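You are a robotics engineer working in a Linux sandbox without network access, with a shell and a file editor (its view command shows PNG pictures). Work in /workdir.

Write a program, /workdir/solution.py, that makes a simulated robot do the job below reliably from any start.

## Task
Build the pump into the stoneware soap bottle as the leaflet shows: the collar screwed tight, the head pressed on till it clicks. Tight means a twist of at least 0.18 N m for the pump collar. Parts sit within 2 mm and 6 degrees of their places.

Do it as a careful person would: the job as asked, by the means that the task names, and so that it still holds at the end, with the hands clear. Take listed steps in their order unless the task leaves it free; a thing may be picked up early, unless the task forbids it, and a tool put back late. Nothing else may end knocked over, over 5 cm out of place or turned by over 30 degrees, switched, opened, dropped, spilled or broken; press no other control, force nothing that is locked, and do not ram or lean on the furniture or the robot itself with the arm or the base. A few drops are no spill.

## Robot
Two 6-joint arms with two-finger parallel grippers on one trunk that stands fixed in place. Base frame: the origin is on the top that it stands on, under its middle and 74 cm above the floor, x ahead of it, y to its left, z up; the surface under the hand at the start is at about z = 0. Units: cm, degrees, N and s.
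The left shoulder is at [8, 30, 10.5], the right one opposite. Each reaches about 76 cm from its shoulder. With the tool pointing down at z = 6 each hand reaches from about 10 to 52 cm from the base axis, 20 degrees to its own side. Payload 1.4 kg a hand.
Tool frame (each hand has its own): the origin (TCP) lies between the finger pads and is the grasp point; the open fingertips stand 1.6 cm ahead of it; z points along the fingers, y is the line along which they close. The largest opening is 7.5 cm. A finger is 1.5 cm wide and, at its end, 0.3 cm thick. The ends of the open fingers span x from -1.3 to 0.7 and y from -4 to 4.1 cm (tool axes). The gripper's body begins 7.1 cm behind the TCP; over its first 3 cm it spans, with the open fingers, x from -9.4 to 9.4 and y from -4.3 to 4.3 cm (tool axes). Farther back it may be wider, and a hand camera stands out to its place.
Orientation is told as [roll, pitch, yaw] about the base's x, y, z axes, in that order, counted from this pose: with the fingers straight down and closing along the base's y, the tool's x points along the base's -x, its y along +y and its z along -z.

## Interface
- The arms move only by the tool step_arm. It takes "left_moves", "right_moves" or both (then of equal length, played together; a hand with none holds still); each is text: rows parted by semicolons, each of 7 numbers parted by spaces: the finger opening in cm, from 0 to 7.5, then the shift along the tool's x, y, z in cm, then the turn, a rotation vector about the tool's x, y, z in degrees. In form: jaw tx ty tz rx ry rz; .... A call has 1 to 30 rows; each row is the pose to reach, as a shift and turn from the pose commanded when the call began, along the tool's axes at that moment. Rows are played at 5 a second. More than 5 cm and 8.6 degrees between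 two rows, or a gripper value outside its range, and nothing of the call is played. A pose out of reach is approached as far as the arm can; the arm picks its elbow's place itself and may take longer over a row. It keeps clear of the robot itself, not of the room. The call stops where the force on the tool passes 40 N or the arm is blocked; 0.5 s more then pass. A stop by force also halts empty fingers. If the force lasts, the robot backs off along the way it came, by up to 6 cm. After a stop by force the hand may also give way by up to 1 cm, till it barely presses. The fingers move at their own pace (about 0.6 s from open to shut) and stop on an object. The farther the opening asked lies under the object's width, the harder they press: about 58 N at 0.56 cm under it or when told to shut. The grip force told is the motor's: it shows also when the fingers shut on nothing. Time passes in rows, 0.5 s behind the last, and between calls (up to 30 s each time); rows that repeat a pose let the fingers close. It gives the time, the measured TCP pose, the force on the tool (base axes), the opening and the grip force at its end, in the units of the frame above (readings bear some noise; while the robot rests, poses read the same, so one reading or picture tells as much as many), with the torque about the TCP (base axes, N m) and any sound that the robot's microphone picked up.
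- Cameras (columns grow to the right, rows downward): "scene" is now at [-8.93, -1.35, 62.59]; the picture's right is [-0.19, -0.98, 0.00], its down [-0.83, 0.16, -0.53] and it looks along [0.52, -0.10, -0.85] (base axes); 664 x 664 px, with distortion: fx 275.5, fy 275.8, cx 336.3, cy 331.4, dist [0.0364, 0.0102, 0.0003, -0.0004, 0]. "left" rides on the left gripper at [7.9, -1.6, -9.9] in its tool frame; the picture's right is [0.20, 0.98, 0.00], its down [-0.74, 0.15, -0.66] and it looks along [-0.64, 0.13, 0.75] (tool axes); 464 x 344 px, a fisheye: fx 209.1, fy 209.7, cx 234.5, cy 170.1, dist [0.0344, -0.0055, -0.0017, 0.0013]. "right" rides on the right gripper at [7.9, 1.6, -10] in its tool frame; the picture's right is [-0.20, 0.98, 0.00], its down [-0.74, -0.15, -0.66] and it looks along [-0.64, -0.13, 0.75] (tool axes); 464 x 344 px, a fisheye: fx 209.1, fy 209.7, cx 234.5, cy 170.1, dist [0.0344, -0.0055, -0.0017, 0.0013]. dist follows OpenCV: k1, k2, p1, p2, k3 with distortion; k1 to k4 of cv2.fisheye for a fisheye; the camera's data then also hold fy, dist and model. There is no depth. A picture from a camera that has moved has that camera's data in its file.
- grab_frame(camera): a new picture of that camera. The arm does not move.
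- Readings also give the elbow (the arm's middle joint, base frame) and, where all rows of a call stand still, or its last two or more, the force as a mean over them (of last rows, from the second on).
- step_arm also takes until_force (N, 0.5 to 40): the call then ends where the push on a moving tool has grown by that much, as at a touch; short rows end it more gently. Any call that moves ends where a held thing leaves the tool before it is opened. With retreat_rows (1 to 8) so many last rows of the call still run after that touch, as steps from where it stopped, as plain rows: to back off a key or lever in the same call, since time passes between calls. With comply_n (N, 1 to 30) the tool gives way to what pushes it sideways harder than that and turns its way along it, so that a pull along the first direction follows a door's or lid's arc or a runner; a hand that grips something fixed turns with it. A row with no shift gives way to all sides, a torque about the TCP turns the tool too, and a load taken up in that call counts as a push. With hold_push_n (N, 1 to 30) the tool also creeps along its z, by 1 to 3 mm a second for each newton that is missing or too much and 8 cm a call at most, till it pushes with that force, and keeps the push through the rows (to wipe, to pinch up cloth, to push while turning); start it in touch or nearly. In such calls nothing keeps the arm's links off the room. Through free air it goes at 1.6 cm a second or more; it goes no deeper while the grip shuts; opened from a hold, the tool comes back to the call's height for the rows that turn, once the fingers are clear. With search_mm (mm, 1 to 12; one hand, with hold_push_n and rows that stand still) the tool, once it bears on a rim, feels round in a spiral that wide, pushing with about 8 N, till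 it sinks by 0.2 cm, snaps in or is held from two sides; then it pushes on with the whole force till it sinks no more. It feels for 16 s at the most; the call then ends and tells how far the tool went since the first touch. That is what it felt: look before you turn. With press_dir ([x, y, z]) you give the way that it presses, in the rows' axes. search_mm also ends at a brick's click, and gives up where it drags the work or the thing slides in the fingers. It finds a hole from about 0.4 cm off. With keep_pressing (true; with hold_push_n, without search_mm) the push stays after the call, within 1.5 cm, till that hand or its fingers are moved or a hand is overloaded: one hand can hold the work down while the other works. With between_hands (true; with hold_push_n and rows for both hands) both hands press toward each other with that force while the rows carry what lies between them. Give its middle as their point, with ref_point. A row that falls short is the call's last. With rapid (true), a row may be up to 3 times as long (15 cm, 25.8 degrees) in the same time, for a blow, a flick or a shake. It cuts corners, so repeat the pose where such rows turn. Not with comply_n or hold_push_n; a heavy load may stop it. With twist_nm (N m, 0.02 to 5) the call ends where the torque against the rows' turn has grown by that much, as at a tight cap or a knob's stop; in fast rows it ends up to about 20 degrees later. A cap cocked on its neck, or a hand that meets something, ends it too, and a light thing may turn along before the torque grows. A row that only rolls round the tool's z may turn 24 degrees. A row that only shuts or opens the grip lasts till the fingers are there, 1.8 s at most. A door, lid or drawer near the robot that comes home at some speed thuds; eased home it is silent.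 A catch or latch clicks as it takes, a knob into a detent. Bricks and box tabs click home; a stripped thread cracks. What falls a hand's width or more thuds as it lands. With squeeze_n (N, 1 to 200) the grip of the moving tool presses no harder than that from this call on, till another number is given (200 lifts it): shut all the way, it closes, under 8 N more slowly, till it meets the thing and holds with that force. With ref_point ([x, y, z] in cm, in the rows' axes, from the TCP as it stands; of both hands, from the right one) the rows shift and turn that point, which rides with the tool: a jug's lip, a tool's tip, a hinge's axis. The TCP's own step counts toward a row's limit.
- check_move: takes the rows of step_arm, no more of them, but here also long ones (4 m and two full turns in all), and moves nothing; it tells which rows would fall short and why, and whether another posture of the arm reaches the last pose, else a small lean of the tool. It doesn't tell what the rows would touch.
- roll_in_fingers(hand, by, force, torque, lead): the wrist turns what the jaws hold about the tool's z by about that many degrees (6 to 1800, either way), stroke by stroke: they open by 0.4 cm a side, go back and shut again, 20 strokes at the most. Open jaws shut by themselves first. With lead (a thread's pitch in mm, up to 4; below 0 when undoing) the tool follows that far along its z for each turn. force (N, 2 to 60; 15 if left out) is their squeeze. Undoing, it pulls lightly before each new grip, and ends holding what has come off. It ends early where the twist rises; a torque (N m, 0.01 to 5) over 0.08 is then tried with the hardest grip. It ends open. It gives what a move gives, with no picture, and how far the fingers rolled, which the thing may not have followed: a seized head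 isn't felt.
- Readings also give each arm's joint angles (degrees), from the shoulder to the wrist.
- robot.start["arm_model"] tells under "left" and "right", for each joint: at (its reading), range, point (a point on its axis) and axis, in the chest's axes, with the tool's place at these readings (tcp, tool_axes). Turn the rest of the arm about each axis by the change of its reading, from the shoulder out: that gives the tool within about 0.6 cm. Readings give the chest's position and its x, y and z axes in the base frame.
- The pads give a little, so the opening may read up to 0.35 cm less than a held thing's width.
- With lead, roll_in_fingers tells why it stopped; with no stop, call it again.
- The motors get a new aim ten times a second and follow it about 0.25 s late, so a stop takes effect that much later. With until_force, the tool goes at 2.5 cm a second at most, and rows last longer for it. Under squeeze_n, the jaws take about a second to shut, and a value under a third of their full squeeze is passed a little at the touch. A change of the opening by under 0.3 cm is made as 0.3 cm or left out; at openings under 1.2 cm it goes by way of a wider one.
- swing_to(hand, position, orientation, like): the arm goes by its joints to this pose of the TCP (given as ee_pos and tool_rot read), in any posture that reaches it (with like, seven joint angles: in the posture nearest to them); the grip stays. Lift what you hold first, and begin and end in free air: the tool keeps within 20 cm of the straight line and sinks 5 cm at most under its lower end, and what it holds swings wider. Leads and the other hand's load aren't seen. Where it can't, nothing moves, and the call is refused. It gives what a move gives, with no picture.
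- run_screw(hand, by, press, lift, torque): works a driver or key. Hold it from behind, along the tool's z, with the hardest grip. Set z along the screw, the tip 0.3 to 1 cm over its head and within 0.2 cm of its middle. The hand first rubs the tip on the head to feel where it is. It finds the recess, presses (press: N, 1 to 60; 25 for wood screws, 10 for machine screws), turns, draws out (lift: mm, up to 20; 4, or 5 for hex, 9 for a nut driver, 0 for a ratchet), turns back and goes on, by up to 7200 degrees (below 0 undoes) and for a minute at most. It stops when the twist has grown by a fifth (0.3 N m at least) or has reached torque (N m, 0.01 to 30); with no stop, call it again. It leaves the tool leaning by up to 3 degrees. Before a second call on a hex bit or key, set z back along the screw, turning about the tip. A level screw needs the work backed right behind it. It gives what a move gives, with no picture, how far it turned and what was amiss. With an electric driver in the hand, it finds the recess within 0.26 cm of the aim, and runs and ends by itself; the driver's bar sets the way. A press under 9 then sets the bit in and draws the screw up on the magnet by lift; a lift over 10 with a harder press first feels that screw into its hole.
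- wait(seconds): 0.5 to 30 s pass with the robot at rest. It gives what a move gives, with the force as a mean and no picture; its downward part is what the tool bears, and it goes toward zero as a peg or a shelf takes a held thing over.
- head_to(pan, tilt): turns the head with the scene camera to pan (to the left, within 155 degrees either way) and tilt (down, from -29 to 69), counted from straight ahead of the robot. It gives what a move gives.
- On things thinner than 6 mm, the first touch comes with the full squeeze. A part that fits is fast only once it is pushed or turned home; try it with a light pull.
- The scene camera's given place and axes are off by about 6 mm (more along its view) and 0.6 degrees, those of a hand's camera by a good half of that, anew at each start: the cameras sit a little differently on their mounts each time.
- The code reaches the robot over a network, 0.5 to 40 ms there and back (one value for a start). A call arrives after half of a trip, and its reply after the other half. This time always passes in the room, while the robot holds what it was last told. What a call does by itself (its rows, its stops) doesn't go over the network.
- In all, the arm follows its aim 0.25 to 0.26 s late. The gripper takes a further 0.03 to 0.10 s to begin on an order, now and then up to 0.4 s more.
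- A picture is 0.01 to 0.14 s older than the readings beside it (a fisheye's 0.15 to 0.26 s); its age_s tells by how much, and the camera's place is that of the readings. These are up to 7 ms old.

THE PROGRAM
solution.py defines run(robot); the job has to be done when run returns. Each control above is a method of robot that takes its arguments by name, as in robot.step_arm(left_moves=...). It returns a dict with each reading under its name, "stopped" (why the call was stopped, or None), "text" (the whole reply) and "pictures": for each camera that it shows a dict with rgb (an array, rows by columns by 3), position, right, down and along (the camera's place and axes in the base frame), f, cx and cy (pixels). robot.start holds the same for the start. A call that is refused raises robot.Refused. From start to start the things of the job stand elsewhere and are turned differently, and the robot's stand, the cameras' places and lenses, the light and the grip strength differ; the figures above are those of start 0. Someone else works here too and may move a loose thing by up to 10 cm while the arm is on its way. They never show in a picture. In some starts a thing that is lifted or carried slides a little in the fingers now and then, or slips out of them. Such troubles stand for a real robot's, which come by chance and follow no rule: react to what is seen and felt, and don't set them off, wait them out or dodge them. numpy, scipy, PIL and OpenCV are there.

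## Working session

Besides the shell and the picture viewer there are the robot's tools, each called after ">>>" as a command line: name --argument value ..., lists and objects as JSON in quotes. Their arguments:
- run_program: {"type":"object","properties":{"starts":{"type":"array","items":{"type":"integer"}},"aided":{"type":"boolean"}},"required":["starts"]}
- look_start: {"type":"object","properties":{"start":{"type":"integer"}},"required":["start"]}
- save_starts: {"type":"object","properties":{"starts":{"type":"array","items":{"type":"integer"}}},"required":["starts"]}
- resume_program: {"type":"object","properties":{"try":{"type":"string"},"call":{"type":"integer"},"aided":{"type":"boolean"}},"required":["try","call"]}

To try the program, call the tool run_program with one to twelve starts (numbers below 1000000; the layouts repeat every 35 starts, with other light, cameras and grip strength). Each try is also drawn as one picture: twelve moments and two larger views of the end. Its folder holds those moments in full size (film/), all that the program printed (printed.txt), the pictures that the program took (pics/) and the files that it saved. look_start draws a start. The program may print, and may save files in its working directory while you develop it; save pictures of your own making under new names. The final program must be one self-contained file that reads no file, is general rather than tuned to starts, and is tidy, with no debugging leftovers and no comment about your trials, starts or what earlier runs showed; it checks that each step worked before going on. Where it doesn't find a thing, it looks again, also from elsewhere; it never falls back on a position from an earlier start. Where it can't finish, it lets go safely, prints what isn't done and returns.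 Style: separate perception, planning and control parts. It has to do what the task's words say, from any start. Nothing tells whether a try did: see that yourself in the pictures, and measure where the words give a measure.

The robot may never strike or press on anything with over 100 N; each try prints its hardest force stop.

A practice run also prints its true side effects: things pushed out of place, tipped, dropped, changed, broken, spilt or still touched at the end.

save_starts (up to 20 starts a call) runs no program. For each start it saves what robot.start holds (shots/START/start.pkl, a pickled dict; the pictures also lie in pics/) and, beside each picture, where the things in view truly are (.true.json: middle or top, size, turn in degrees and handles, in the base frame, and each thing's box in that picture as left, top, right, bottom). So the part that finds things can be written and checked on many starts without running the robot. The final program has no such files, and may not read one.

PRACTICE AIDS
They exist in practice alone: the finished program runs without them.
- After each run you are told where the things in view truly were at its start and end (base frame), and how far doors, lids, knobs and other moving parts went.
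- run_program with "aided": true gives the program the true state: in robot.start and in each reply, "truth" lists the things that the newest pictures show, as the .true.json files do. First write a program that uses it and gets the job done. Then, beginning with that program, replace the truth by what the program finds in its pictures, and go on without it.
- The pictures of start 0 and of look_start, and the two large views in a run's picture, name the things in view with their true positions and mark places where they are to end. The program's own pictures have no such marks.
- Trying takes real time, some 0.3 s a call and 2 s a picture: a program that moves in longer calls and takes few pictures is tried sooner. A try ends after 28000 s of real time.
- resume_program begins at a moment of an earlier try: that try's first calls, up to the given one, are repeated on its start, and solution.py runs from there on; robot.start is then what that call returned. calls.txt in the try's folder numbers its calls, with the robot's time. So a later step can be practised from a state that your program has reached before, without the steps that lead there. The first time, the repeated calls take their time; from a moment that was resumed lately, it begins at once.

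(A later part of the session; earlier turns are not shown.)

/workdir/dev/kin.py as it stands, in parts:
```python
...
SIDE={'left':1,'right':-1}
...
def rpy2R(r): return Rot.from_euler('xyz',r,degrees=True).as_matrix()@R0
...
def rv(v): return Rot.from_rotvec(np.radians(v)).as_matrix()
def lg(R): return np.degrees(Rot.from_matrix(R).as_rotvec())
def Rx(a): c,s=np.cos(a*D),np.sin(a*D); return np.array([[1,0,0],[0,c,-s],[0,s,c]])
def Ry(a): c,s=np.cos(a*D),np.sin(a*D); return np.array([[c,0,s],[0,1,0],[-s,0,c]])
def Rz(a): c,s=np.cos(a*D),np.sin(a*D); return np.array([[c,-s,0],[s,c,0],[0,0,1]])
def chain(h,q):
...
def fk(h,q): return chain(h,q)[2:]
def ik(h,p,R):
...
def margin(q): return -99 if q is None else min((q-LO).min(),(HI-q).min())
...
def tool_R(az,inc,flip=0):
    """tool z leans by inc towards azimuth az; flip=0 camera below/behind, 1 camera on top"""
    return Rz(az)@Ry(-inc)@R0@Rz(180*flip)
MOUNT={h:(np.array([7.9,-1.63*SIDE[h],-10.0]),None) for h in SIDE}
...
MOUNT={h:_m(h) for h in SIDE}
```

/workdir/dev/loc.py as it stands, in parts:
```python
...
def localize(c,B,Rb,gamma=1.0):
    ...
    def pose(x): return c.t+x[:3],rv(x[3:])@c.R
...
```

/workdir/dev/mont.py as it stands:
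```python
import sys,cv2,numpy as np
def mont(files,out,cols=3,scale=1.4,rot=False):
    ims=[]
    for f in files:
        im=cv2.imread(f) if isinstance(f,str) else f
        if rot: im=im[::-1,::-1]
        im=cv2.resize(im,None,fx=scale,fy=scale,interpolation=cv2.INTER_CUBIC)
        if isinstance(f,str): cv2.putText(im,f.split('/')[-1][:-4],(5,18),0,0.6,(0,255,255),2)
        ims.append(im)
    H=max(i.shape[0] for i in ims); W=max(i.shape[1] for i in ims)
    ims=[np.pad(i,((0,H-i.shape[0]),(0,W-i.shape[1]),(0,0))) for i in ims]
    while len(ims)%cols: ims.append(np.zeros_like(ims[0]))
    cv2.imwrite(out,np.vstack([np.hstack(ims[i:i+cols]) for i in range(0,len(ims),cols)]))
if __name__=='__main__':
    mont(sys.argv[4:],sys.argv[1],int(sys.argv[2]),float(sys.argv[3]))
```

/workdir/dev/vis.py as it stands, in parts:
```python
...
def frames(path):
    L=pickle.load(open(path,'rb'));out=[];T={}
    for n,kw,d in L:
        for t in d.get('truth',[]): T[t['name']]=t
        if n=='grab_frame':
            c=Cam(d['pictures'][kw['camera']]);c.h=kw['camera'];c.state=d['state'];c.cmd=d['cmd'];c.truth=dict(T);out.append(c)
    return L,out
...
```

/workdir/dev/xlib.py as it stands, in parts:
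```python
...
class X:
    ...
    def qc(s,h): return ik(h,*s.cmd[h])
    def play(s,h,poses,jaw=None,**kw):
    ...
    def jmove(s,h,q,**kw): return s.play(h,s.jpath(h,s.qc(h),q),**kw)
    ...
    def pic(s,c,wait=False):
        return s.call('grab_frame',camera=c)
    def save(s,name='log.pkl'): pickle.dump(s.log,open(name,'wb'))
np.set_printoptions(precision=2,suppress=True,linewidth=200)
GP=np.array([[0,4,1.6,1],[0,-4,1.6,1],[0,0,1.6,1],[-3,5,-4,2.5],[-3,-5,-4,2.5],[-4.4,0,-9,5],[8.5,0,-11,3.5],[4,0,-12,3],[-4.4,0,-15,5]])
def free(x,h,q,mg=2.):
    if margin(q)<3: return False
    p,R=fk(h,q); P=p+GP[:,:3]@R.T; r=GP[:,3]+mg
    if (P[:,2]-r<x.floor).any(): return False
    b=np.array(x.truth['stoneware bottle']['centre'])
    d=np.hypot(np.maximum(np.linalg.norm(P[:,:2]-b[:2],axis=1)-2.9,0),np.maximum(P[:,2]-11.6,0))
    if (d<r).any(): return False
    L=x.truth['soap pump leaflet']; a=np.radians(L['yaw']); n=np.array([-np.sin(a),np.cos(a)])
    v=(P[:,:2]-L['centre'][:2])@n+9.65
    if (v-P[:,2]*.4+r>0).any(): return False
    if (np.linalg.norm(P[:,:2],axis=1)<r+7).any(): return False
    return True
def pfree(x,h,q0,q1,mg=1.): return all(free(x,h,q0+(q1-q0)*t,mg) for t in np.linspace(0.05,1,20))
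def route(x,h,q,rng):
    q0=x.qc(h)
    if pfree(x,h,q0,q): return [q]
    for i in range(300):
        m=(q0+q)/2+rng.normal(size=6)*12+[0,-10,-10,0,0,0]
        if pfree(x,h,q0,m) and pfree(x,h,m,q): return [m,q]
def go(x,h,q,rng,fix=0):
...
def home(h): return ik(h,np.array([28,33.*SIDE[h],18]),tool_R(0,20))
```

View /workdir/tmp/a.png

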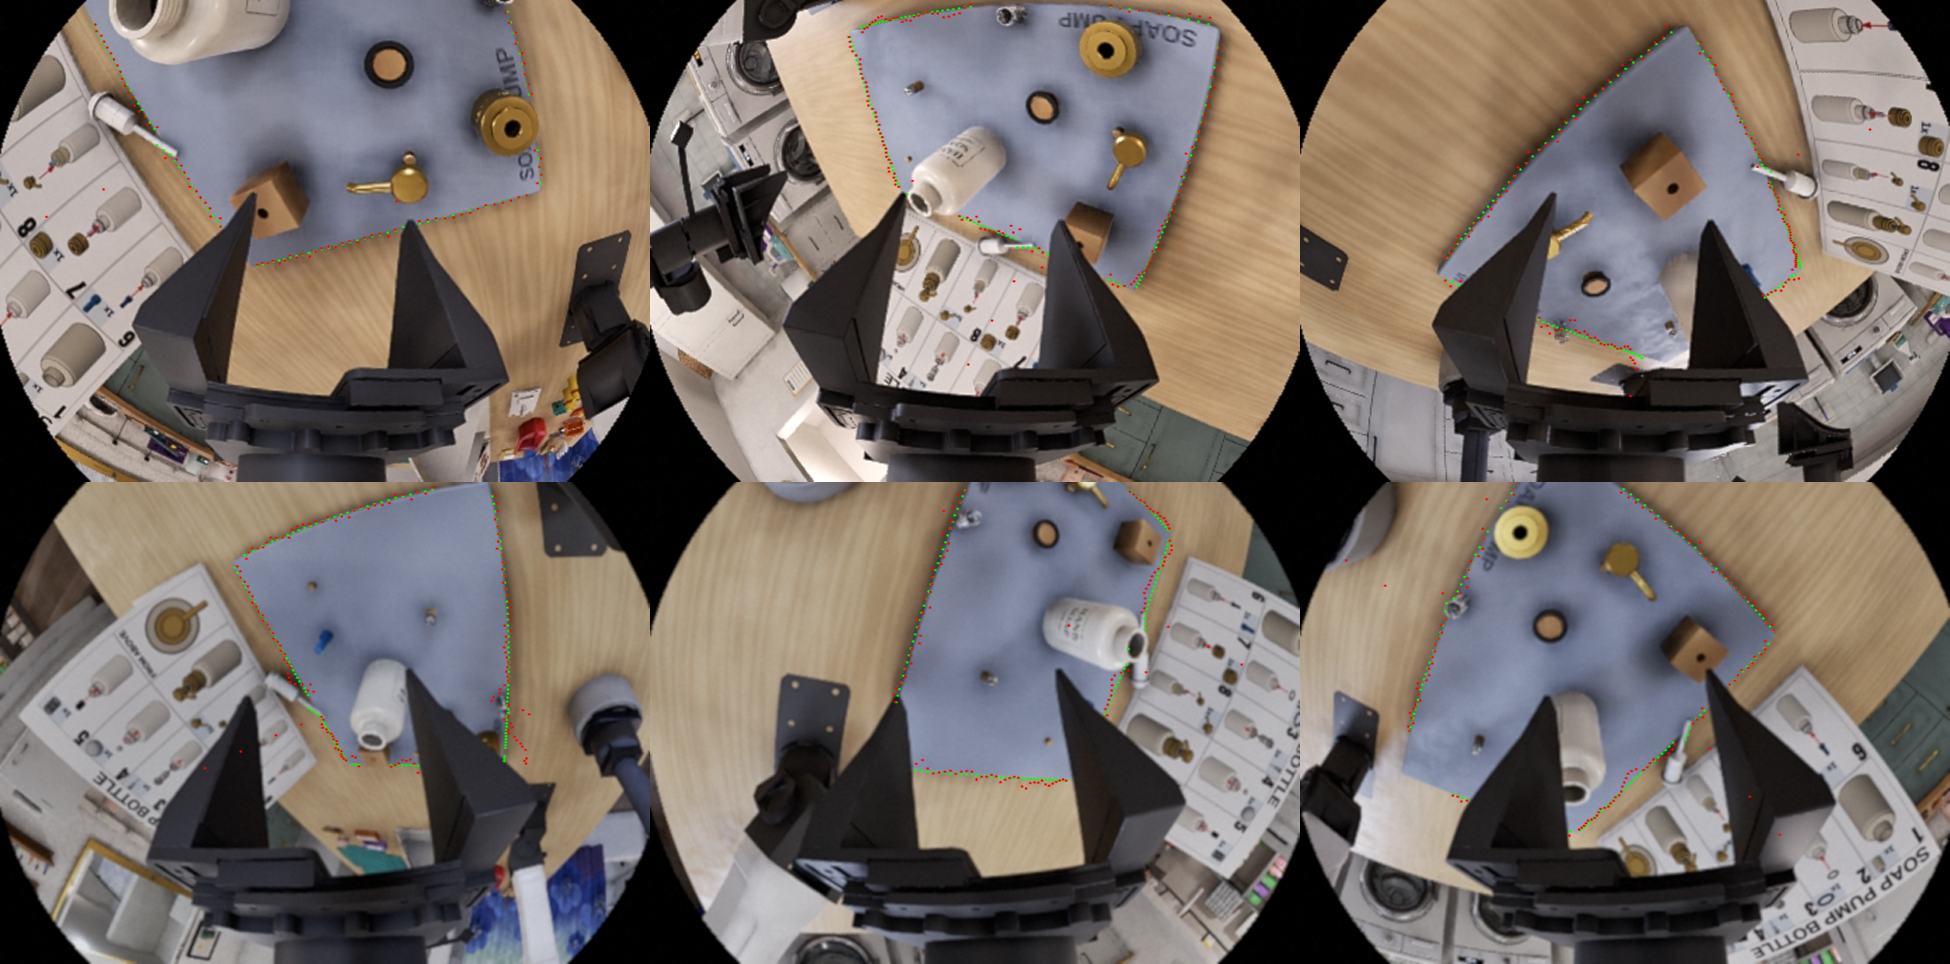

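```bash
cd /workdir; cat > tmp/v4.py <<'EOF'
import sys; sys.path.insert(0,'dev')
from loc import *
out={}
for st,B,yaw in[(12,[28,-8,0.],-90),(25,[33.6,4,0.],-89),(31,[33,-3,0.],-90)]:
    L,F=frames(f'runs/006_start{st}/log.pkl')
    rows=[]
    for c in F:
        if c.h=='scene': continue
        x=localize(c,np.array(B),Rz(yaw))
        if x is None: continue
        m=MOUNT[c.h]; Rt=c.R@m[1].T; pt=c.t-Rt@m[0]
        rows.append(dict(h=c.h,q=ik(c.h,pt,Rt),qc=ik(c.h,*c.cmd[c.h]),t=c.pose[0],R=c.pose[1],cov=c.cov,rms=c.rms,n=len(c.edges[0]),dq=ik(c.h,pt,Rt)-ik(c.h,*(np.array(c.state[c.h+'_ee_pos']),rpy2R(c.state[c.h+'_tool_rot'])))))
    out[st]=rows; print(st,len(rows),np.median([r['rms'] for r in rows]),np.max([r['rms'] for r in rows]),np.std([r['dq'] for r in rows],0))
pickle.dump(out,open('tmp/poses.pkl','wb'))
EOF
python3 tmp/v4.py
cat > tmp/v5.py <<'EOF'
import sys; sys.path.insert(0,'dev')
from loc import *
out=pickle.load(open('tmp/poses.pkl','rb'))
def grav(h,q):
    P,A,p,R=chain(h,q)
    ms=[(1.47,(P[1]+P[2])/2,1),(0.98,(P[2]+P[3])/2,2),(0.47,(P[3]+P[4])/2,3),(.4,P[4],4),(.7,p+R@[-3,0,-9.],5)]
    return np.array([sum(np.cross((c-P[j])/100,[0,0,-9.81*m])@A[j] for m,c,k in ms if k>=j) for j in range(6)])
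def model(h,r,x,use):
    q=r['q']+x[0:6]
    if 'g' in use: q=q+x[12:18]*r['g']
    if 'b' in use: q=q+x[18:24]*np.tanh((r['q']-r['qc'])/.2)
    if 'G' in use: q=q+x[24:30]*np.tanh(r['g']/.15)
    if 's' in use: q=q+x[36:42]*r['q']/90
    p,R=fk(h,q); m=MOUNT[h]
    t=p+R@(m[0]+x[6:9]);Rc=R@rv(x[9:12])@m[1]
    if 'B' in use:
        o=np.array([6,30*SIDE[h],0]);Rb=rv(x[33:36]); t=o+Rb@(t-o)+x[30:33];Rc=Rb@Rc
    return t,Rc
for st,rows in out.items():
  for h in SIDE:
    rs=[r for r in rows if r['h']==h and r['rms']<.25]
    for r in rs:
        r['g']=grav(h,r['q']); r['W']=np.linalg.cholesky(np.linalg.inv(r['cov']+np.diag([.03]*3+[.1]*3)**2)).T
    for use in['','g','gb','gbG','gbGB','gbGBs']:
        def res(x,raw=False):
            o=[]
            for r in rs:
                t,R=model(h,r,x,use); e=np.r_[r['t']-t,lg(r['R']@R.T)]; o.append(e if raw else r['W']@e)
            return np.array(o) if raw else np.r_[np.ravel(o),x/3]
        s=least_squares(res,np.zeros(42),loss='soft_l1');x=s.x
        print(st,h,use,'cost %.0f'%s.cost,1.48*np.median(abs(res(x,True)),0))
        if use in('gbG','gbGBs'): print('   off',x[:6],'mount',x[6:12],'\n   g',x[12:18],'b',x[18:24],'G',x[24:30],'\n   B',x[30:36],'s',x[36:])
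EOF
time python3 tmp/v5.py
```

```text
12 84 0.0906045154610866 0.18527441215062035 [0.13 0.11 0.1  0.09 0.1  0.09]
25 84 0.10681729426547268 0.22139161827780693 [0.08 0.11 0.09 0.09 0.06 0.11]
31 84 0.10255086522652199 0.17672383460743943 [0.13 0.09 0.16 0.15 0.09 0.16]
12 left  cost 554 [0.21 0.22 0.24 0.29 0.3  0.32]
12 left g cost 457 [0.17 0.22 0.12 0.37 0.28 0.28]
12 left gb cost 428 [0.17 0.2  0.13 0.35 0.26 0.3 ]
12 left gbG cost 420 [0.18 0.21 0.13 0.44 0.23 0.32]
   off [ 0.5   1.1  -4.36  4.16  3.37 -0.15] mount [ 0.36 -0.47  0.49 -0.43  0.23 -0.06] 
   g [-0.   -0.05  1.08 -0.11  2.16  0.3 ] b [ 0.16  0.04 -0.08  0.06  0.23  0.13] G [ 0.    1.1  -4.36 -0.2  -0.53  0.46] 
   B [0. 0. 0. 0. 0. 0.] s [0. 0. 0. 0. 0. 0.]
12 left gbGB cost 226 [0.15 0.17 0.07 0.13 0.23 0.22]
12 left gbGBs cost 207 [0.14 0.15 0.07 0.12 0.23 0.17]
   off [-0.4  -0.3   0.19  2.77  3.21 -0.65] mount [ 0.37 -0.48 -0.02 -0.27  0.03 -0.55] 
   g [-0.    0.27 -0.09  0.21 -1.25 -0.02] b [0.09 0.08 0.01 0.04 0.14 0.12] G [ 0.   -0.3   0.19  0.25  0.17  0.22] 
   B [ 1.33 -0.42 -0.22 -0.44 -1.01 -0.4 ] s [-0.5  -2.45  0.66  0.04 -1.   -0.1 ]
12 right  cost 510 [0.34 0.09 0.17 0.22 0.68 0.3 ]
12 right g cost 460 [0.27 0.12 0.1  0.21 0.54 0.24]
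12 right gb cost 421 [0.24 0.12 0.1  0.2  0.44 0.21]
12 right gbG cost 402 [0.23 0.13 0.1  0.22 0.35 0.19]
   off [ 1.6  -1.27  0.37 -1.28 -2.57 -1.08] mount [ 0.07 -0.11 -0.23 -0.21 -0.21 -1.05] 
   g [ 0.    0.1  -0.04 -0.01 -3.    0.01] b [ 0.18  0.11 -0.    0.01  0.08  0.09] G [0.   0.61 0.37 0.2  0.68 0.45] 
   B [0. 0. 0. 0. 0. 0.] s [0. 0. 0. 0. 0. 0.]
12 right gbGB cost 250 [0.09 0.07 0.05 0.12 0.18 0.22]
12 right gbGBs cost 248 [0.09 0.07 0.05 0.11 0.19 0.22]
   off [ 0.38 -0.21 -0.06  0.13 -2.16 -1.51] mount [ 0.09 -0.21  0.11 -0.15 -0.19 -1.45] 
   g [ 0.    0.05 -0.07  0.   -0.27 -0.02] b [0.12 0.05 0.   0.04 0.08 0.05] G [-0.    0.44 -0.06  0.1   0.3   0.39] 
   B [-0.25  0.25 -0.21  0.26 -0.84  0.38] s [-0.06 -0.48 -0.07 -0.68 -0.12 -0.03]
25 left  cost 515 [0.34 0.31 0.21 0.53 0.4  0.3 ]
25 left g cost 465 [0.28 0.31 0.16 0.41 0.43 0.26]
25 left gb cost 429 [0.26 0.26 0.17 0.38 0.4  0.14]
25 left gbG cost 424 [0.25 0.25 0.18 0.39 0.37 0.14]
   off [-0.02 -3.27  1.57 -3.94 -2.1  -0.75] mount [-0.24 -0.13 -1.28 -0.18 -0.09 -0.71] 
   g [-0.    0.12  0.05 -0.23 -0.21 -0.26] b [0.19 0.07 0.07 0.05 0.11 0.12] G [ 0.    1.49  1.57  0.3  -0.08 -0.16] 
   B [0. 0. 0. 0. 0. 0.] s [0. 0. 0. 0. 0. 0.]
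25 left gbGB cost 113 [0.12 0.12 0.05 0.11 0.18 0.08]
25 left gbGBs cost 110 [0.13 0.11 0.06 0.12 0.17 0.07]
   off [ 0.58 -0.84  0.32 -1.55 -2.68 -0.25] mount [-0.13 -0.03 -0.53 -0.14 -0.14 -0.24] 
   g [-0.   -0.05 -0.07 -0.25 -0.81 -0.01] b [0.21 0.05 0.03 0.05 0.09 0.12] G [0.   1.44 0.32 0.19 0.32 0.16] 
   B [-0.63  0.02 -0.26  0.2  -0.91  0.58] s [ 0.08  1.16  0.21 -0.28 -0.22 -0.02]
25 right  cost 334 [0.16 0.12 0.12 0.22 0.29 0.32]
25 right g cost 281 [0.12 0.12 0.1  0.18 0.2  0.23]
25 right gb cost 247 [0.14 0.1  0.09 0.21 0.22 0.17]
25 right gbG cost 237 [0.12 0.11 0.08 0.16 0.23 0.15]
   off [ 0.76 -0.21 -1.18  0.28 -2.36  0.01] mount [ 0.08 -0.15 -0.16  0.34 -0.09  0.04] 
   g [ 0.    0.06  0.39  0.08 -2.32  0.48] b [ 0.11  0.04 -0.02  0.02  0.12  0.08] G [-0.    0.19 -1.18  0.16  0.48  0.43] 
   B [0. 0. 0. 0. 0. 0.] s [0. 0. 0. 0. 0. 0.]
25 right gbGB cost 138 [0.15 0.09 0.06 0.09 0.18 0.08]
25 right gbGBs cost 131 [0.15 0.1  0.04 0.08 0.2  0.08]
   off [ 0.36  0.87 -0.46  0.83 -1.69  0.12] mount [ 0.03 -0.12 -0.16  0.36 -0.04  0.15] 
   g [-0.   -0.08  0.1   0.17 -0.46  0.38] b [0.17 0.08 0.04 0.04 0.12 0.1 ] G [-0.    0.18 -0.46  0.1   0.24  0.31] 
   B [ 0.51 -0.05 -0.37  0.06 -1.16  0.36] s [ 0.17  1.86  0.45 -0.02 -0.17 -0.02]
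31 left  cost 225 [0.13 0.13 0.12 0.15 0.28 0.21]
31 left g cost 195 [0.11 0.13 0.11 0.16 0.26 0.21]
31 left gb cost 142 [0.13 0.09 0.1  0.16 0.25 0.11]
31 left gbG cost 139 [0.12 0.09 0.1  0.15 0.29 0.12]
   off [ 0.56  0.16 -1.46  1.03 -0.41  0.11] mount [ 0.31  0.04 -0.12 -0.31 -0.06  0.09] 
   g [0.   0.03 0.49 0.03 0.31 0.2 ] b [ 0.16  0.01 -0.02 -0.01  0.08  0.11] G [ 0.   -0.1  -1.46  0.14 -0.01 -0.31] 
   B [0. 0. 0. 0. 0. 0.] s [0. 0. 0. 0. 0. 0.]
31 left gbGB cost 84 [0.13 0.09 0.06 0.11 0.23 0.08]
31 left gbGBs cost 80 [0.12 0.09 0.05 0.11 0.22 0.06]
   off [ 0.13  1.86 -1.68  2.05 -0.61 -0.09] mount [ 0.3   0.12 -0.31 -0.18 -0.18 -0.12] 
   g [ 0.   -0.3   0.51 -0.14 -1.11  0.09] b [0.18 0.03 0.   0.02 0.07 0.11] G [-0.   -0.11 -1.68  0.12  0.17 -0.11] 
   B [ 0.5   0.01 -0.61  0.08 -0.72  0.13] s [ 0.07  4.42 -0.08 -0.22 -0.83 -0.02]
31 right  cost 528 [0.11 0.15 0.13 0.24 0.3  0.19]
31 right g cost 455 [0.13 0.11 0.09 0.27 0.27 0.19]
31 right gb cost 396 [0.11 0.13 0.09 0.25 0.2  0.13]
31 right gbG cost 386 [0.11 0.12 0.08 0.26 0.18 0.13]
   off [ 0.2   0.63 -2.58  2.16 -1.26 -1.26] mount [ 0.16 -0.33  0.13  0.01  0.03 -1.16] 
   g [-0.    0.    0.7  -0.1  -1.38 -0.07] b [ 0.19  0.08  0.02 -0.01  0.14  0.14] G [-0.    0.03 -2.58  0.12  0.43 -0.51] 
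   B [0. 0. 0. 0. 0. 0.] s [0. 0. 0. 0. 0. 0.]
31 right gbGB cost 259 [0.06 0.09 0.05 0.11 0.15 0.1 ]
31 right gbGBs cost 258 [0.06 0.08 0.05 0.11 0.14 0.11]
   off [ 0.22 -0.24  0.37  1.31 -0.78 -1.07] mount [ 0.16 -0.33 -0.26 -0.03 -0.09 -0.98] 
   g [-0.    0.05 -0.09  0.28 -1.15 -0.09] b [0.19 0.05 0.02 0.03 0.11 0.11] G [ 0.    0.1   0.37  0.14  0.27 -0.  ] 
   B [ 0.7   0.09 -0.11 -0.22 -0.79  0.22] s [ 0.01 -0.14  0.05  0.06 -0.55 -0.04]
real	1m52.582s
user	2m37.312s
sys	0m0.195s
```

```bash
cd /workdir; cat >> dev/xlib.py <<'EOF'
def gpts(h,q):
    p,R=fk(h,q); P,A,_,_=chain(h,q)
    return np.vstack([p+GP[:,:3]@R.T,np.linspace(P[2],P[3],6),P[4]]),np.r_[GP[:,3],[4.5]*7]
def apart(h,q,o,qo):
    a,ra=gpts(h,q);b,rb=gpts(o,qo); return (np.linalg.norm(a[:,None]-b,axis=2)-ra[:,None]-rb).min()
def find_view(x,h,cam,target,rng,off=28,extra=lambda q:True,n=3000,mg=1.5):
    best=None; d=(target-cam)/np.linalg.norm(target-cam)
    for i in range(n):
        a=rng.uniform(0,off);b=rng.uniform(-20,20); u=Ry(b)@Rx(a)@[0,0,1.]
        u=MOUNT[h][1]@u
        R=rv(d*rng.uniform(-180,180))@Rot.align_vectors([d],[u])[0].as_matrix()
        q=ik(h,cam-R@MOUNT[h][0],R)
        if q is None or margin(q)<3: continue
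        cost=np.abs(q-x.qc(h)).sum()+abs(a-15)*3+abs(b)*3
        if (best is None or cost<best[0]) and free(x,h,q,mg) and extra(q): best=cost,q
    return None if best is None else best[1]
EOF
cat > dev/e4.py <<'EOF'
def run(robot):
    x=X(robot); x.floor=4.8; rng=np.random.default_rng(1)
    for h in SIDE: x.jmove(h,home(h))
    p=np.array([27,2,17.])
    for az,inc,fl,jaw in[(90,0,0,7.5),(0,0,0,7.5),(0,0,0,0),(0,0,0,3),(-20,0,0,3),(150,0,0,3)]:
        R=tool_R(az,inc,fl); q=None
        for z in(12,11,10,9):
            p=np.array([26,-3.,z]); q=ik('right',p,R)
            if margin(q)>3: break
        else: print('no',az);continue
        go(x,'left',home('left'),rng)
        print(go(x,'right',q,rng,1)); x.play('right',[x.cmd['right']]*4,jaw=jaw)
        x.pic('right')
        for d,dz,tz in[(15,1,2),(24,8,8)]:
            cam=p+[0,d,dz]
            ql=find_view(x,'left',cam,p+[0,0,tz],rng,extra=lambda ql:apart('left',ql,'right',q)>1,off=35)
            if ql is None: print('noview',az,d);continue
            print(go(x,'left',ql,rng,1)); x.pic('left')
        x.pic('scene')
    x.save()
EOF
cat dev/kin.py dev/xlib.py dev/e4.py > solution.py
```

```text
(no output)
```

>>> run_program --starts '[31]' --aided true

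```text
start 31: the program crashed; ended at 33 s after 18 calls; force stops 0; side effects: none; picture: runs/007_start31/film.png
truly, at the start (base frame, cm): stoneware bottle middle [40.4, -8.0, 6.4], turned -15.0 degrees; neck gasket middle [27.5, 4.5, 2.3], turned -90.0 degrees; pump barrel middle [26.3, 17.8, 1.5], turned -118.0 degrees; valve ball middle [27.0, -11.0, 2.9], turned -90.0 degrees; pump spring middle [42.5, 18.2, 1.1], turned 114.0 degrees; pump piston middle [33.6, -10.0, 3.0], turned 128.0 degrees; pump collar middle [20.4, -8.0, 2.7], turned 120.0 degrees; pump head middle [13.7, -18.8, 1.1], turned 31.0 degrees; blue work board middle [33.0, -3.0, 2.4], turned -90.0 degrees; salts carton middle [54.5, 55.5, 1.0], turned -175.0 degrees; soap pump leaflet middle [62.4, -1.2, 13.3], turned -89.0 degrees; lavender soap middle [54.0, 63.5, 1.1], turned 175.0 degrees; nail brush middle [66.0, 55.5, 1.1], turned 170.0 degrees; gift box leaflet middle [35.1, 70.0, 13.3], turned 90.0 degrees; upper deck middle [18.5, 65.0, 1.0], turned -90.0 degrees; boat funnel middle [9.5, 58.5, 2.2], turned -90.0 degrees
truly, at the end (base frame, cm): stoneware bottle middle [40.4, -8.0, 6.4], turned -15.0 degrees; neck gasket middle [27.5, 4.5, 2.3], turned -90.0 degrees; pump barrel middle [26.3, 17.8, 1.5], turned -118.0 degrees; valve ball middle [27.0, -11.0, 2.9], turned -90.0 degrees; pump spring middle [42.5, 18.2, 1.1], turned 114.0 degrees; pump piston middle [33.6, -10.0, 3.0], turned 128.0 degrees; pump collar middle [20.4, -8.0, 2.7], turned 120.0 degrees; pump head middle [13.7, -18.8, 1.1], turned 31.0 degrees; blue work board middle [33.0, -3.0, 2.4], turned -90.0 degrees; soap pump leaflet middle [62.4, -1.2, 13.3], turned -89.0 degrees
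True
noview 90 15
STOP None ['left hand out of reach, approached as far as the arm can: row 15 (row 15: the arm would meet the other arm; short by 0.5 cm and 2.0 degrees)']
STOP None ['left hand out of reach, approached as far as the arm can: row 1 (row 1: the arm would meet the other arm; short by 0.9 cm and 4.0 degrees)']
True
True
Traceback (most recent call last):
  File "solution.py", line 156, in run
    print(go(x,'left',ql,rng,1)); x.pic('left')
          ~~^^^^^^^^^^^^^^^^^^^
  File "solution.py", line 120, in go
    qc=x.qc(h)+q-x.q(h); x.play(h,[fk(h,qc)]*3)
                         ~~~~~~^^^^^^^^^^^^^^^^
  File "solution.py", line 74, in play
    d=s.call('step_arm',**{h+'_moves':rows},**kw)
  File "solution.py", line 57, in call
    d=getattr(s.r,name)(**kw)
Refused: row 1 steps farther than a row can; nothing moved
```

```bash
cd /workdir/runs/007_start31; ls pics; python3 - <<'EOF'
import cv2,glob,sys
sys.path.insert(0,'/workdir/dev')
from mont import mont
fs=sorted(glob.glob('pics/*.png'))[3:]
mont([cv2.imread(f)[150:500,100:560] if 'scene' in f else f for f in fs],'/workdir/tmp/a.png',2,2)
EOF
```

```text
000_left.json
000_left.png
000_right.json
000_right.png
000_scene.json
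000_scene.png
009_right.json
009_right.png
013_left.json
013_left.png
014_scene.json
014_scene.png
020_right.json
020_right.png
```

View /workdir/tmp/a.png

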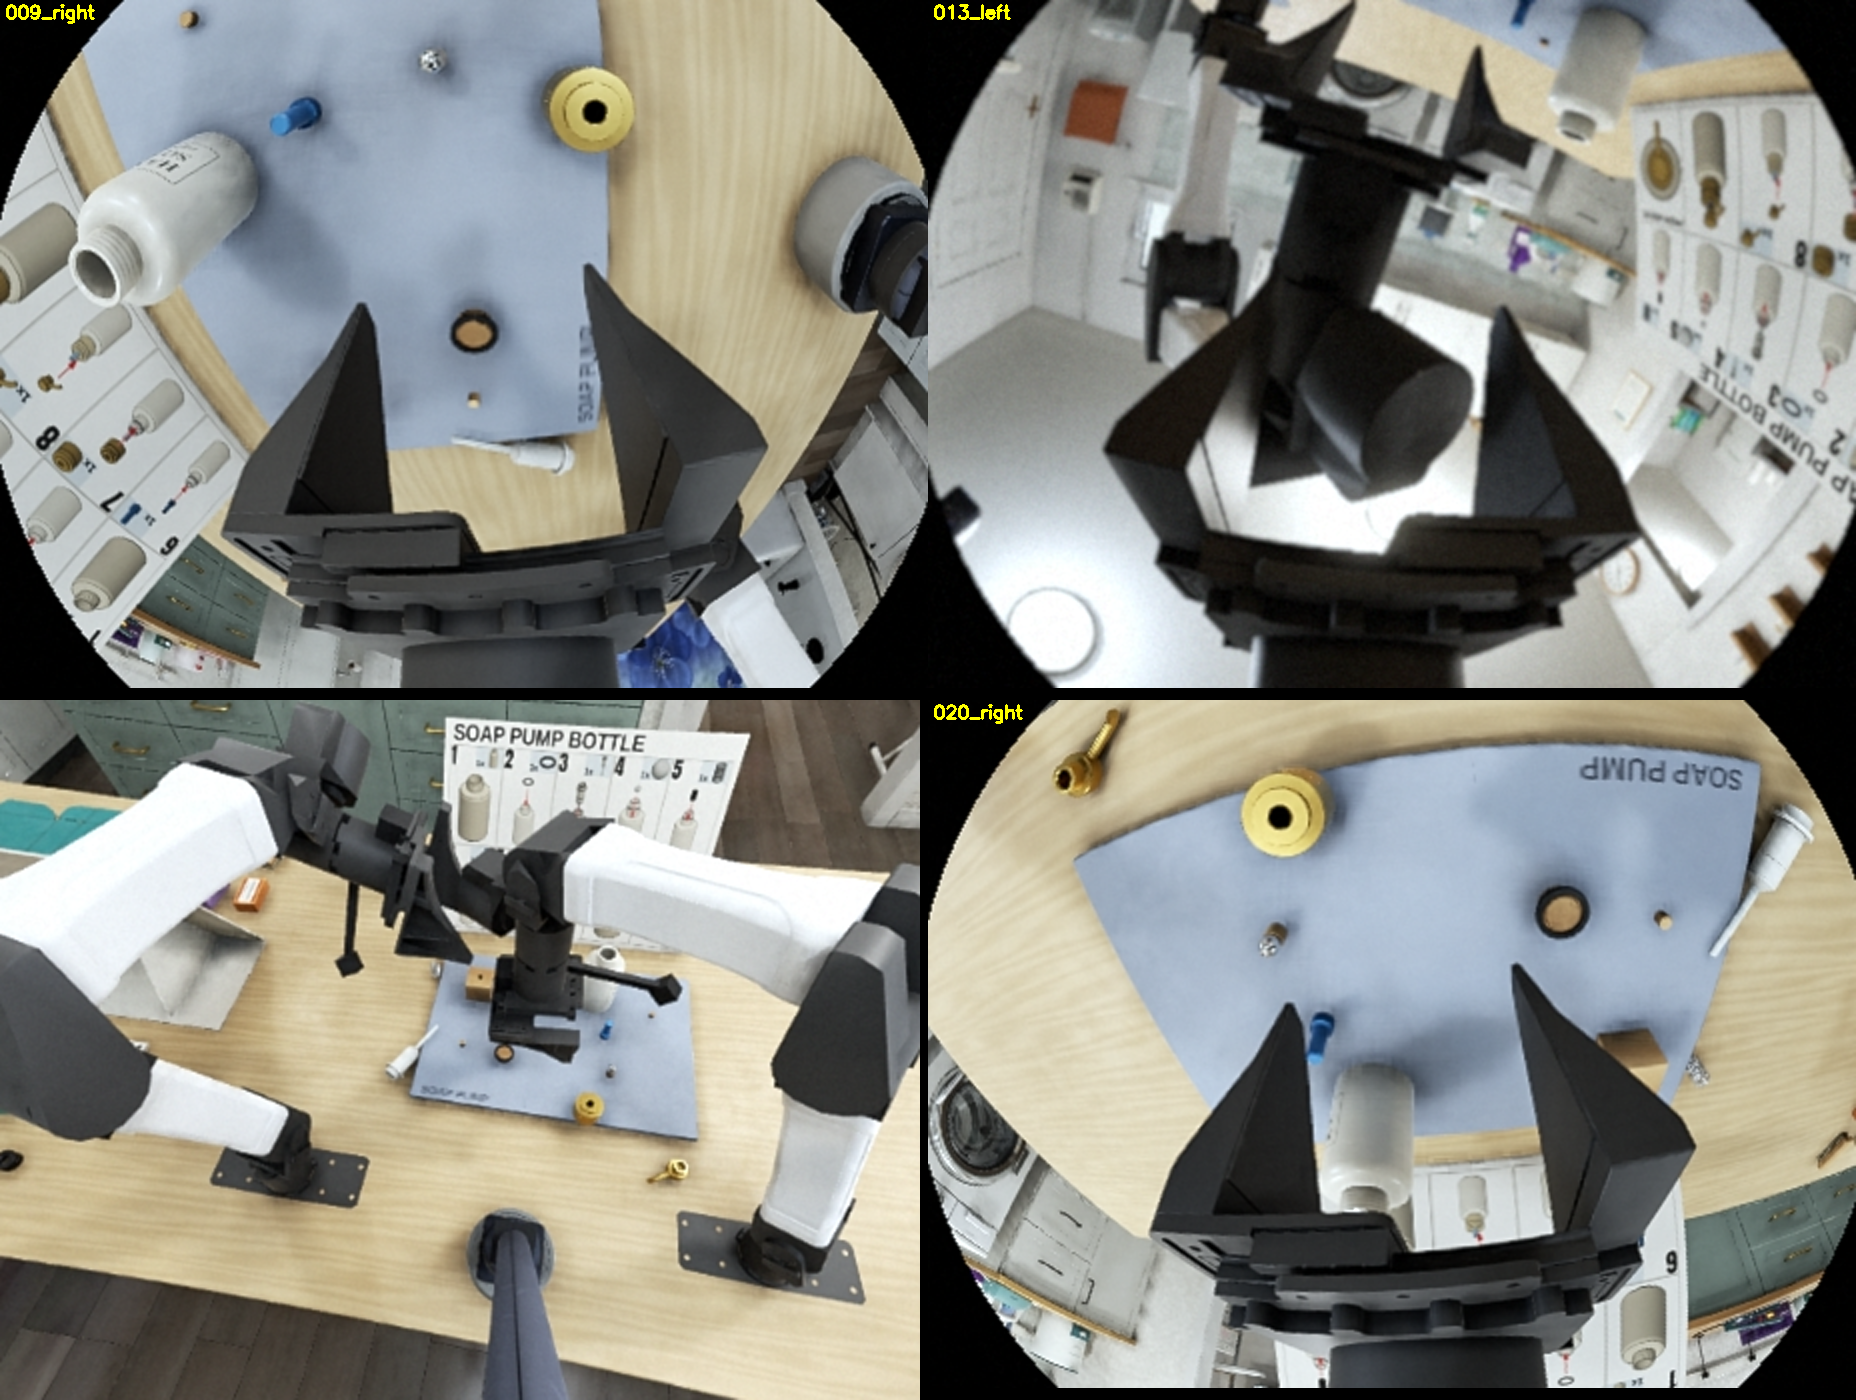

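```bash
cd /workdir; python3 - <<'EOF'
s=open('dev/xlib.py').read()
s=s.replace("GP=np.array([[0,4,1.6,1],[0,-4,1.6,1],[0,0,1.6,1],[-3,5,-4,2.5],[-3,-5,-4,2.5],[-4.4,0,-9,5],[8.5,0,-11,3.5],[4,0,-12,3],[-4.4,0,-15,5]])",
"GP=np.array([[0,4,1.,.8],[0,-4,1.,.8],[0,0,1.,.8],[-2,5,-4,2.],[-2,-5,-4,2.],[-6,5,-6,1.5],[-6,-5,-6,1.5],[0,4,-7,1.5],[0,-4,-7,1.5],[-8.5,4,-7,1.5],[-8.5,-4,-7,1.5],[-4.4,0,-9,4],[8.3,0,-10.5,2.8],[3,0,-11,2],[-4.4,0,-15,4]])")
s=s.replace("    if (np.linalg.norm(P[:,:2],axis=1)<r+7).any(): return False\n","    if (np.linalg.norm(P[:,:2],axis=1)<r+7).any(): return False\n    o='left' if h=='right' else 'right'\n    if apart(h,q,o,x.qc(o))<2.5: return False\n")
s=s.replace("P[4]]),np.r_[GP[:,3],[4.5]*7]","P[4],P[4]+A[4]*5]),np.r_[GP[:,3],[4.5]*8]")
s=s.replace("qc=x.qc(h)+q-x.q(h); x.play(h,[fk(h,qc)]*3)","qc=x.qc(h)+np.clip(q-x.q(h),-2,2); x.play(h,[fk(h,qc)]*3)")
s=s.replace("x.floor).any()","x.floor).any()")
open('dev/xlib.py','w').write(s)
EOF
cat > dev/e4.py <<'EOF'
def run(robot):
    x=X(robot); x.floor=4.8; rng=np.random.default_rng(1)
    for h in SIDE: x.jmove(h,home(h))
    for az,inc,fl,jaw in[(90,0,0,7.5),(0,0,0,7.5),(0,0,0,0),(0,0,0,3),(-20,0,0,3),(150,0,0,3)]:
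        R=tool_R(az,inc,fl); q=None
        for z in(12,11,10,9):
            p=np.array([26,-3.,z]); q=ik('right',p,R)
            if margin(q)>3: break
        else: print('no',az);continue
        go(x,'left',home('left'),rng)
        print(go(x,'right',q,rng,1)); x.play('right',[x.cmd['right']]*4,jaw=jaw)
        x.pic('right')
        for d,dz,tz in[(15,1,2),(19,1,3),(26,8,8)]:
            cam=p+[0,d,dz]
            ql=find_view(x,'left',cam,p+[0,0,tz],rng,off=35,n=1500)
            if ql is None: print('noview',az,d);continue
            print(go(x,'left',ql,rng,1)); x.pic('left')
    x.save()
EOF
cat dev/kin.py dev/xlib.py dev/e4.py > solution.py
```

```text
(no output)
```

>>> run_program --starts '[31]' --aided true

```text
start 31: the program ran to its end; ended at 138 s after 72 calls; force stops 0; side effects: none; picture: runs/008_start31/film.png
truly, at the start (base frame, cm): stoneware bottle middle [40.4, -8.0, 6.4], turned -15.0 degrees; neck gasket middle [27.5, 4.5, 2.3], turned -90.0 degrees; pump barrel middle [26.3, 17.8, 1.5], turned -118.0 degrees; valve ball middle [27.0, -11.0, 2.9], turned -90.0 degrees; pump spring middle [42.5, 18.2, 1.1], turned 114.0 degrees; pump piston middle [33.6, -10.0, 3.0], turned 128.0 degrees; pump collar middle [20.4, -8.0, 2.7], turned 120.0 degrees; pump head middle [13.7, -18.8, 1.1], turned 31.0 degrees; blue work board middle [33.0, -3.0, 2.4], turned -90.0 degrees; salts carton middle [54.5, 55.5, 1.0], turned -175.0 degrees; soap pump leaflet middle [62.4, -1.2, 13.3], turned -89.0 degrees; lavender soap middle [54.0, 63.5, 1.1], turned 175.0 degrees; nail brush middle [66.0, 55.5, 1.1], turned 170.0 degrees; gift box leaflet middle [35.1, 70.0, 13.3], turned 90.0 degrees; upper deck middle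 [18.5, 65.0, 1.0], turned -90.0 degrees; boat funnel middle [9.5, 58.5, 2.2], turned -90.0 degrees
truly, at the end (base frame, cm): stoneware bottle middle [40.4, -8.0, 6.4], turned -15.0 degrees; neck gasket middle [27.5, 4.5, 2.3], turned -90.0 degrees; pump barrel middle [26.3, 17.8, 1.5], turned -118.0 degrees; valve ball middle [27.0, -11.0, 2.9], turned -90.0 degrees; pump spring middle [42.5, 18.2, 1.1], turned 114.0 degrees; pump piston middle [33.6, -10.0, 3.0], turned 128.0 degrees; pump collar middle [20.4, -8.0, 2.7], turned 120.0 degrees; pump head middle [13.7, -18.8, 1.1], turned 31.0 degrees; blue work board middle [33.0, -3.0, 2.4], turned -90.0 degrees; soap pump leaflet middle [62.4, -1.2, 13.3], turned -89.0 degrees
True
noview 90 15
noview 90 19
True
True
True
True
True
True
noview 0 15
True
True
True
False
True
True
True
noview -20 15
True
True
True
True
True
True
```

```bash
cd /workdir/runs/008_start31; cat printed.txt | tr '\n' ' '; python3 /workdir/dev/mont.py /workdir/tmp/a.png 4 1.05 $(ls pics/*left.png | tail -n +2)
```

```text
True noview 90 15 noview 90 19 True True True True True True noview 0 15 True True True False True True True noview -20 15 True True True True True True 
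```

View /workdir/tmp/a.png

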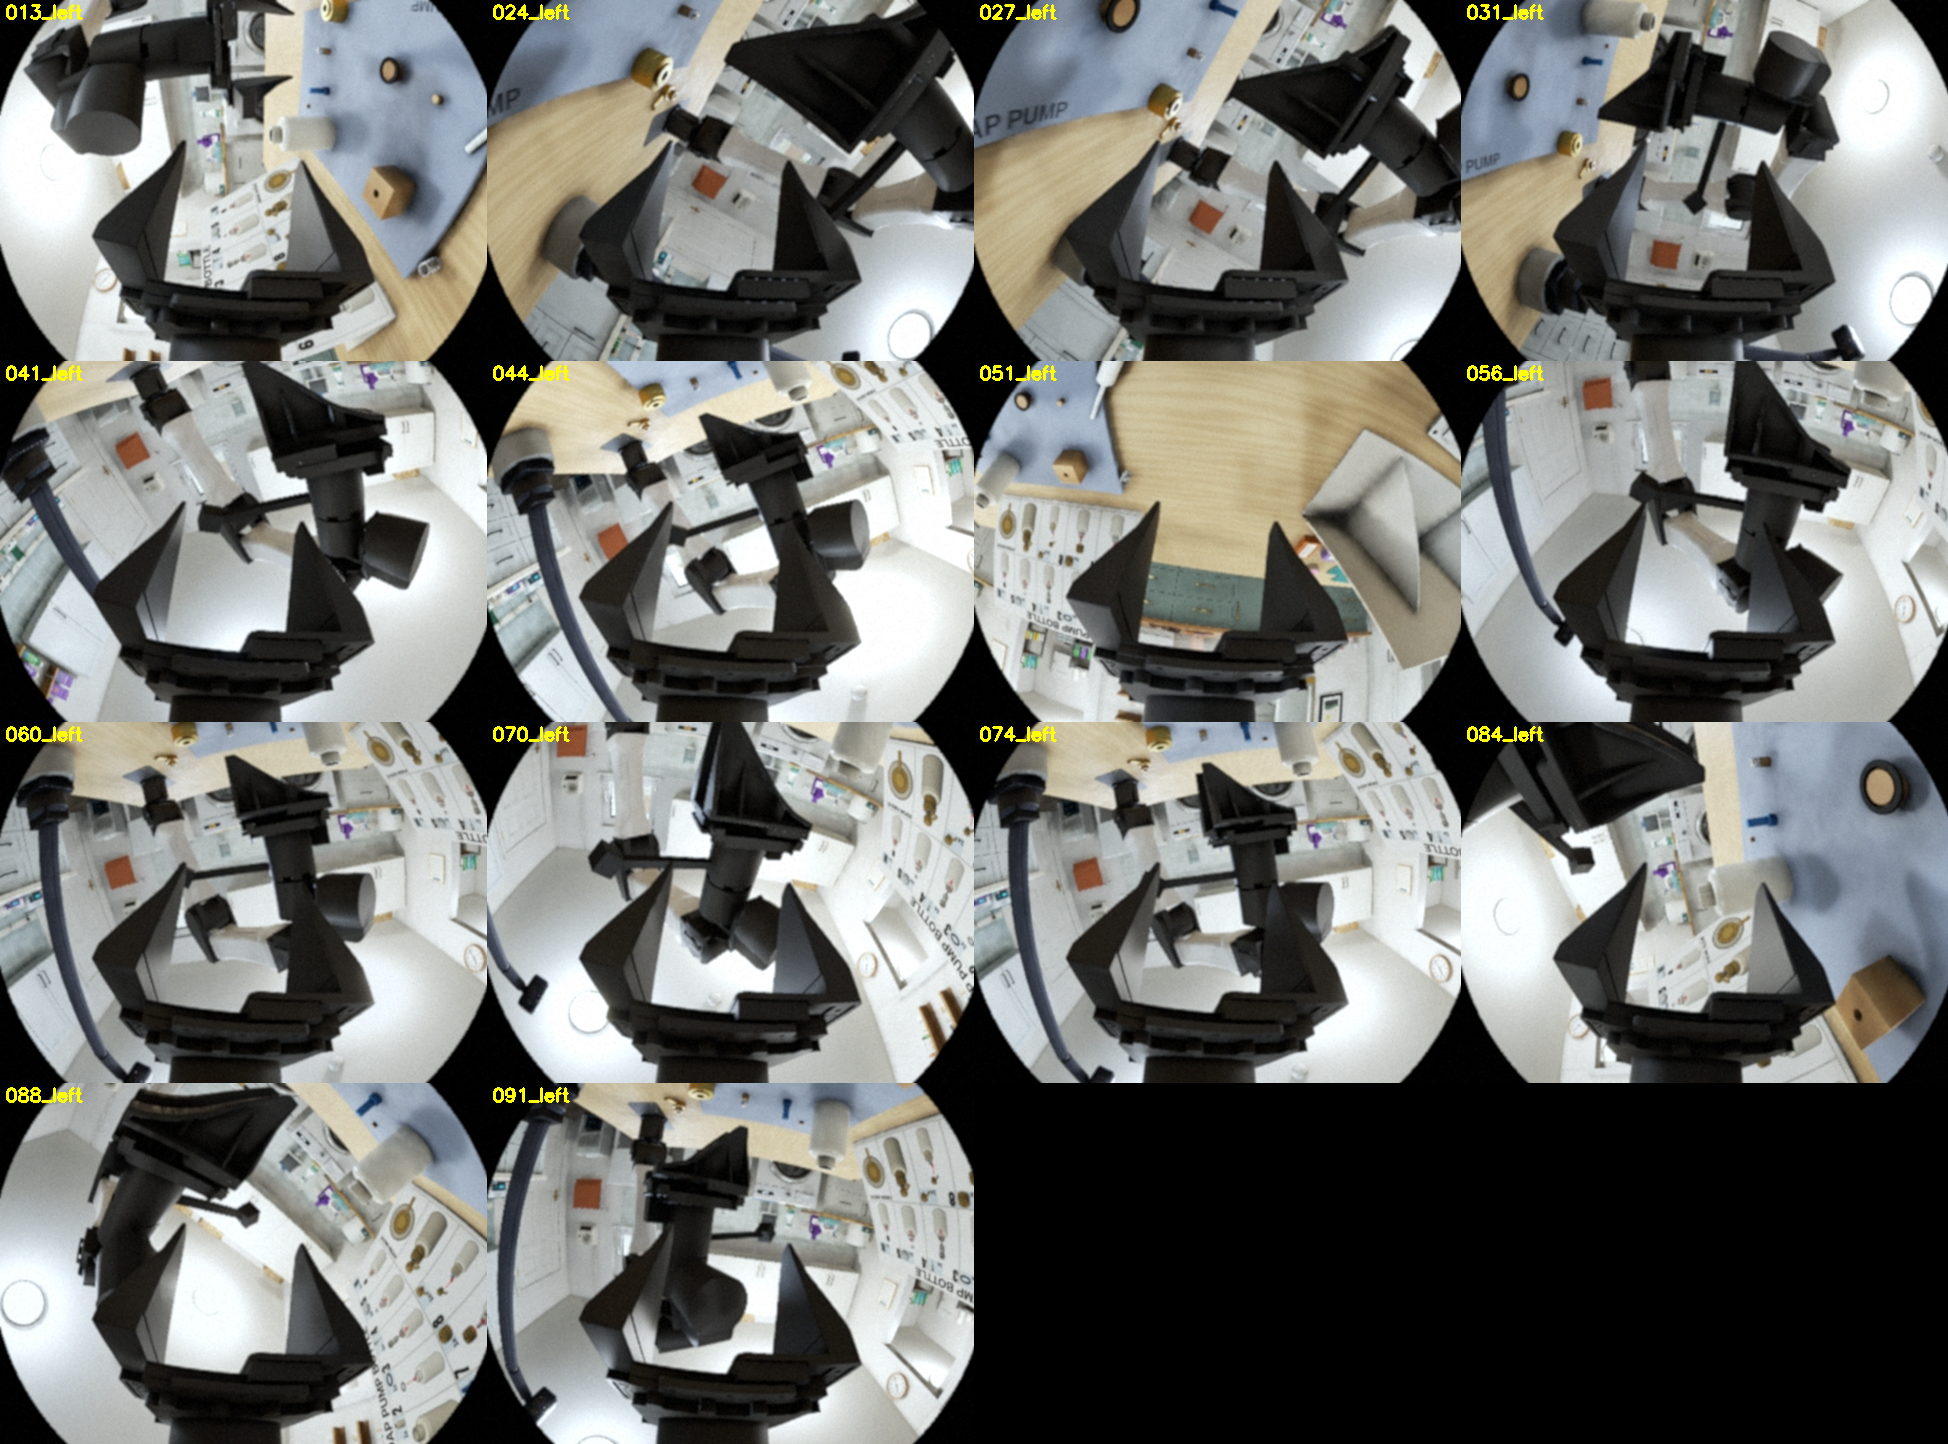

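```bash
cd /workdir; python3 - <<'EOF'
s=open('dev/xlib.py').read()
s=s.replace("[8.3,0,-10.5,2.8]","[8.3,0,-10.5,2.]")
s=s.replace("    o='left' if h=='right' else 'right'\n","""    if x.floor<4:
        O=[(t['centre'],max(t['size'])*.6) for n,t in x.truth.items() if n.startswith(('pump','neck','valve'))]
        B=x.truth['blue work board']; O.append((B['centre']+Rz(B['yaw'])@[-13.5,7,.6],3))
        for c,s in O:
            if (np.linalg.norm(P-c,axis=1)<r+s).any(): return False
    o='left' if h=='right' else 'right'
""")
s=s.replace("a=rng.uniform(0,off);b=rng.uniform(-20,20)","a=rng.uniform(0,off);b=rng.uniform(-25,25)")
s=s.replace("for i in range(300):\n        m=(q0+q)/2+rng.normal(size=6)*12+[0,-10,-10,0,0,0]","for i in range(600):\n        m=q0+(q-q0)*rng.uniform()+rng.normal(size=6)*12+[0,-15,-10,0,0,0]")
open('dev/xlib.py','w').write(s)
EOF
cat > dev/e5.py <<'EOF'
def run(robot):
    x=X(robot); x.floor=1.2; rng=np.random.default_rng(1)
    for h in SIDE: x.jmove(h,home(h))
    x.pic('scene')
    T=dict(x.truth); B=T['blue work board']
    tg=[(n,np.array(t['centre'])) for n,t in T.items() if n.startswith(('pump','neck','valve'))]
    tg.append(('neck',np.array(T['stoneware bottle']['centre'])+[0,0,4.5]))
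    tg.append(('bottle',np.array(T['stoneware bottle']['centre'])))
    for h in SIDE:
      for n,c in tg:
        if (c[1]>0)!=(h=='left'): continue
        for el,d in[(12,8),(22,8),(45,8),(80,10)]:
            if n=='bottle': d+=8
            if n=='neck': el-=12
            for k in range(14):
                az=np.degrees(np.arctan2(30*SIDE[h]-c[1],6-c[0]))+rng.uniform(-110,110)
                cam=c+(d+k*.35)*(Rz(az)@Ry(-el)@[1,0,0])
                q=find_view(x,h,cam,c,rng,off=38,n=250,mg=1.6)
                if q is None: continue
                if not go(x,h,q,rng,1):
                    go(x,h,home(h),rng)
                    if not go(x,h,q,rng,1): continue
                x.pic(h); x.log[-1][2]['tag']=(n,el,c); print(n,el,k); break
      go(x,h,home(h),rng)
    x.save()
EOF
cat dev/kin.py dev/xlib.py dev/e5.py > solution.py
```

```text
(no output)
```

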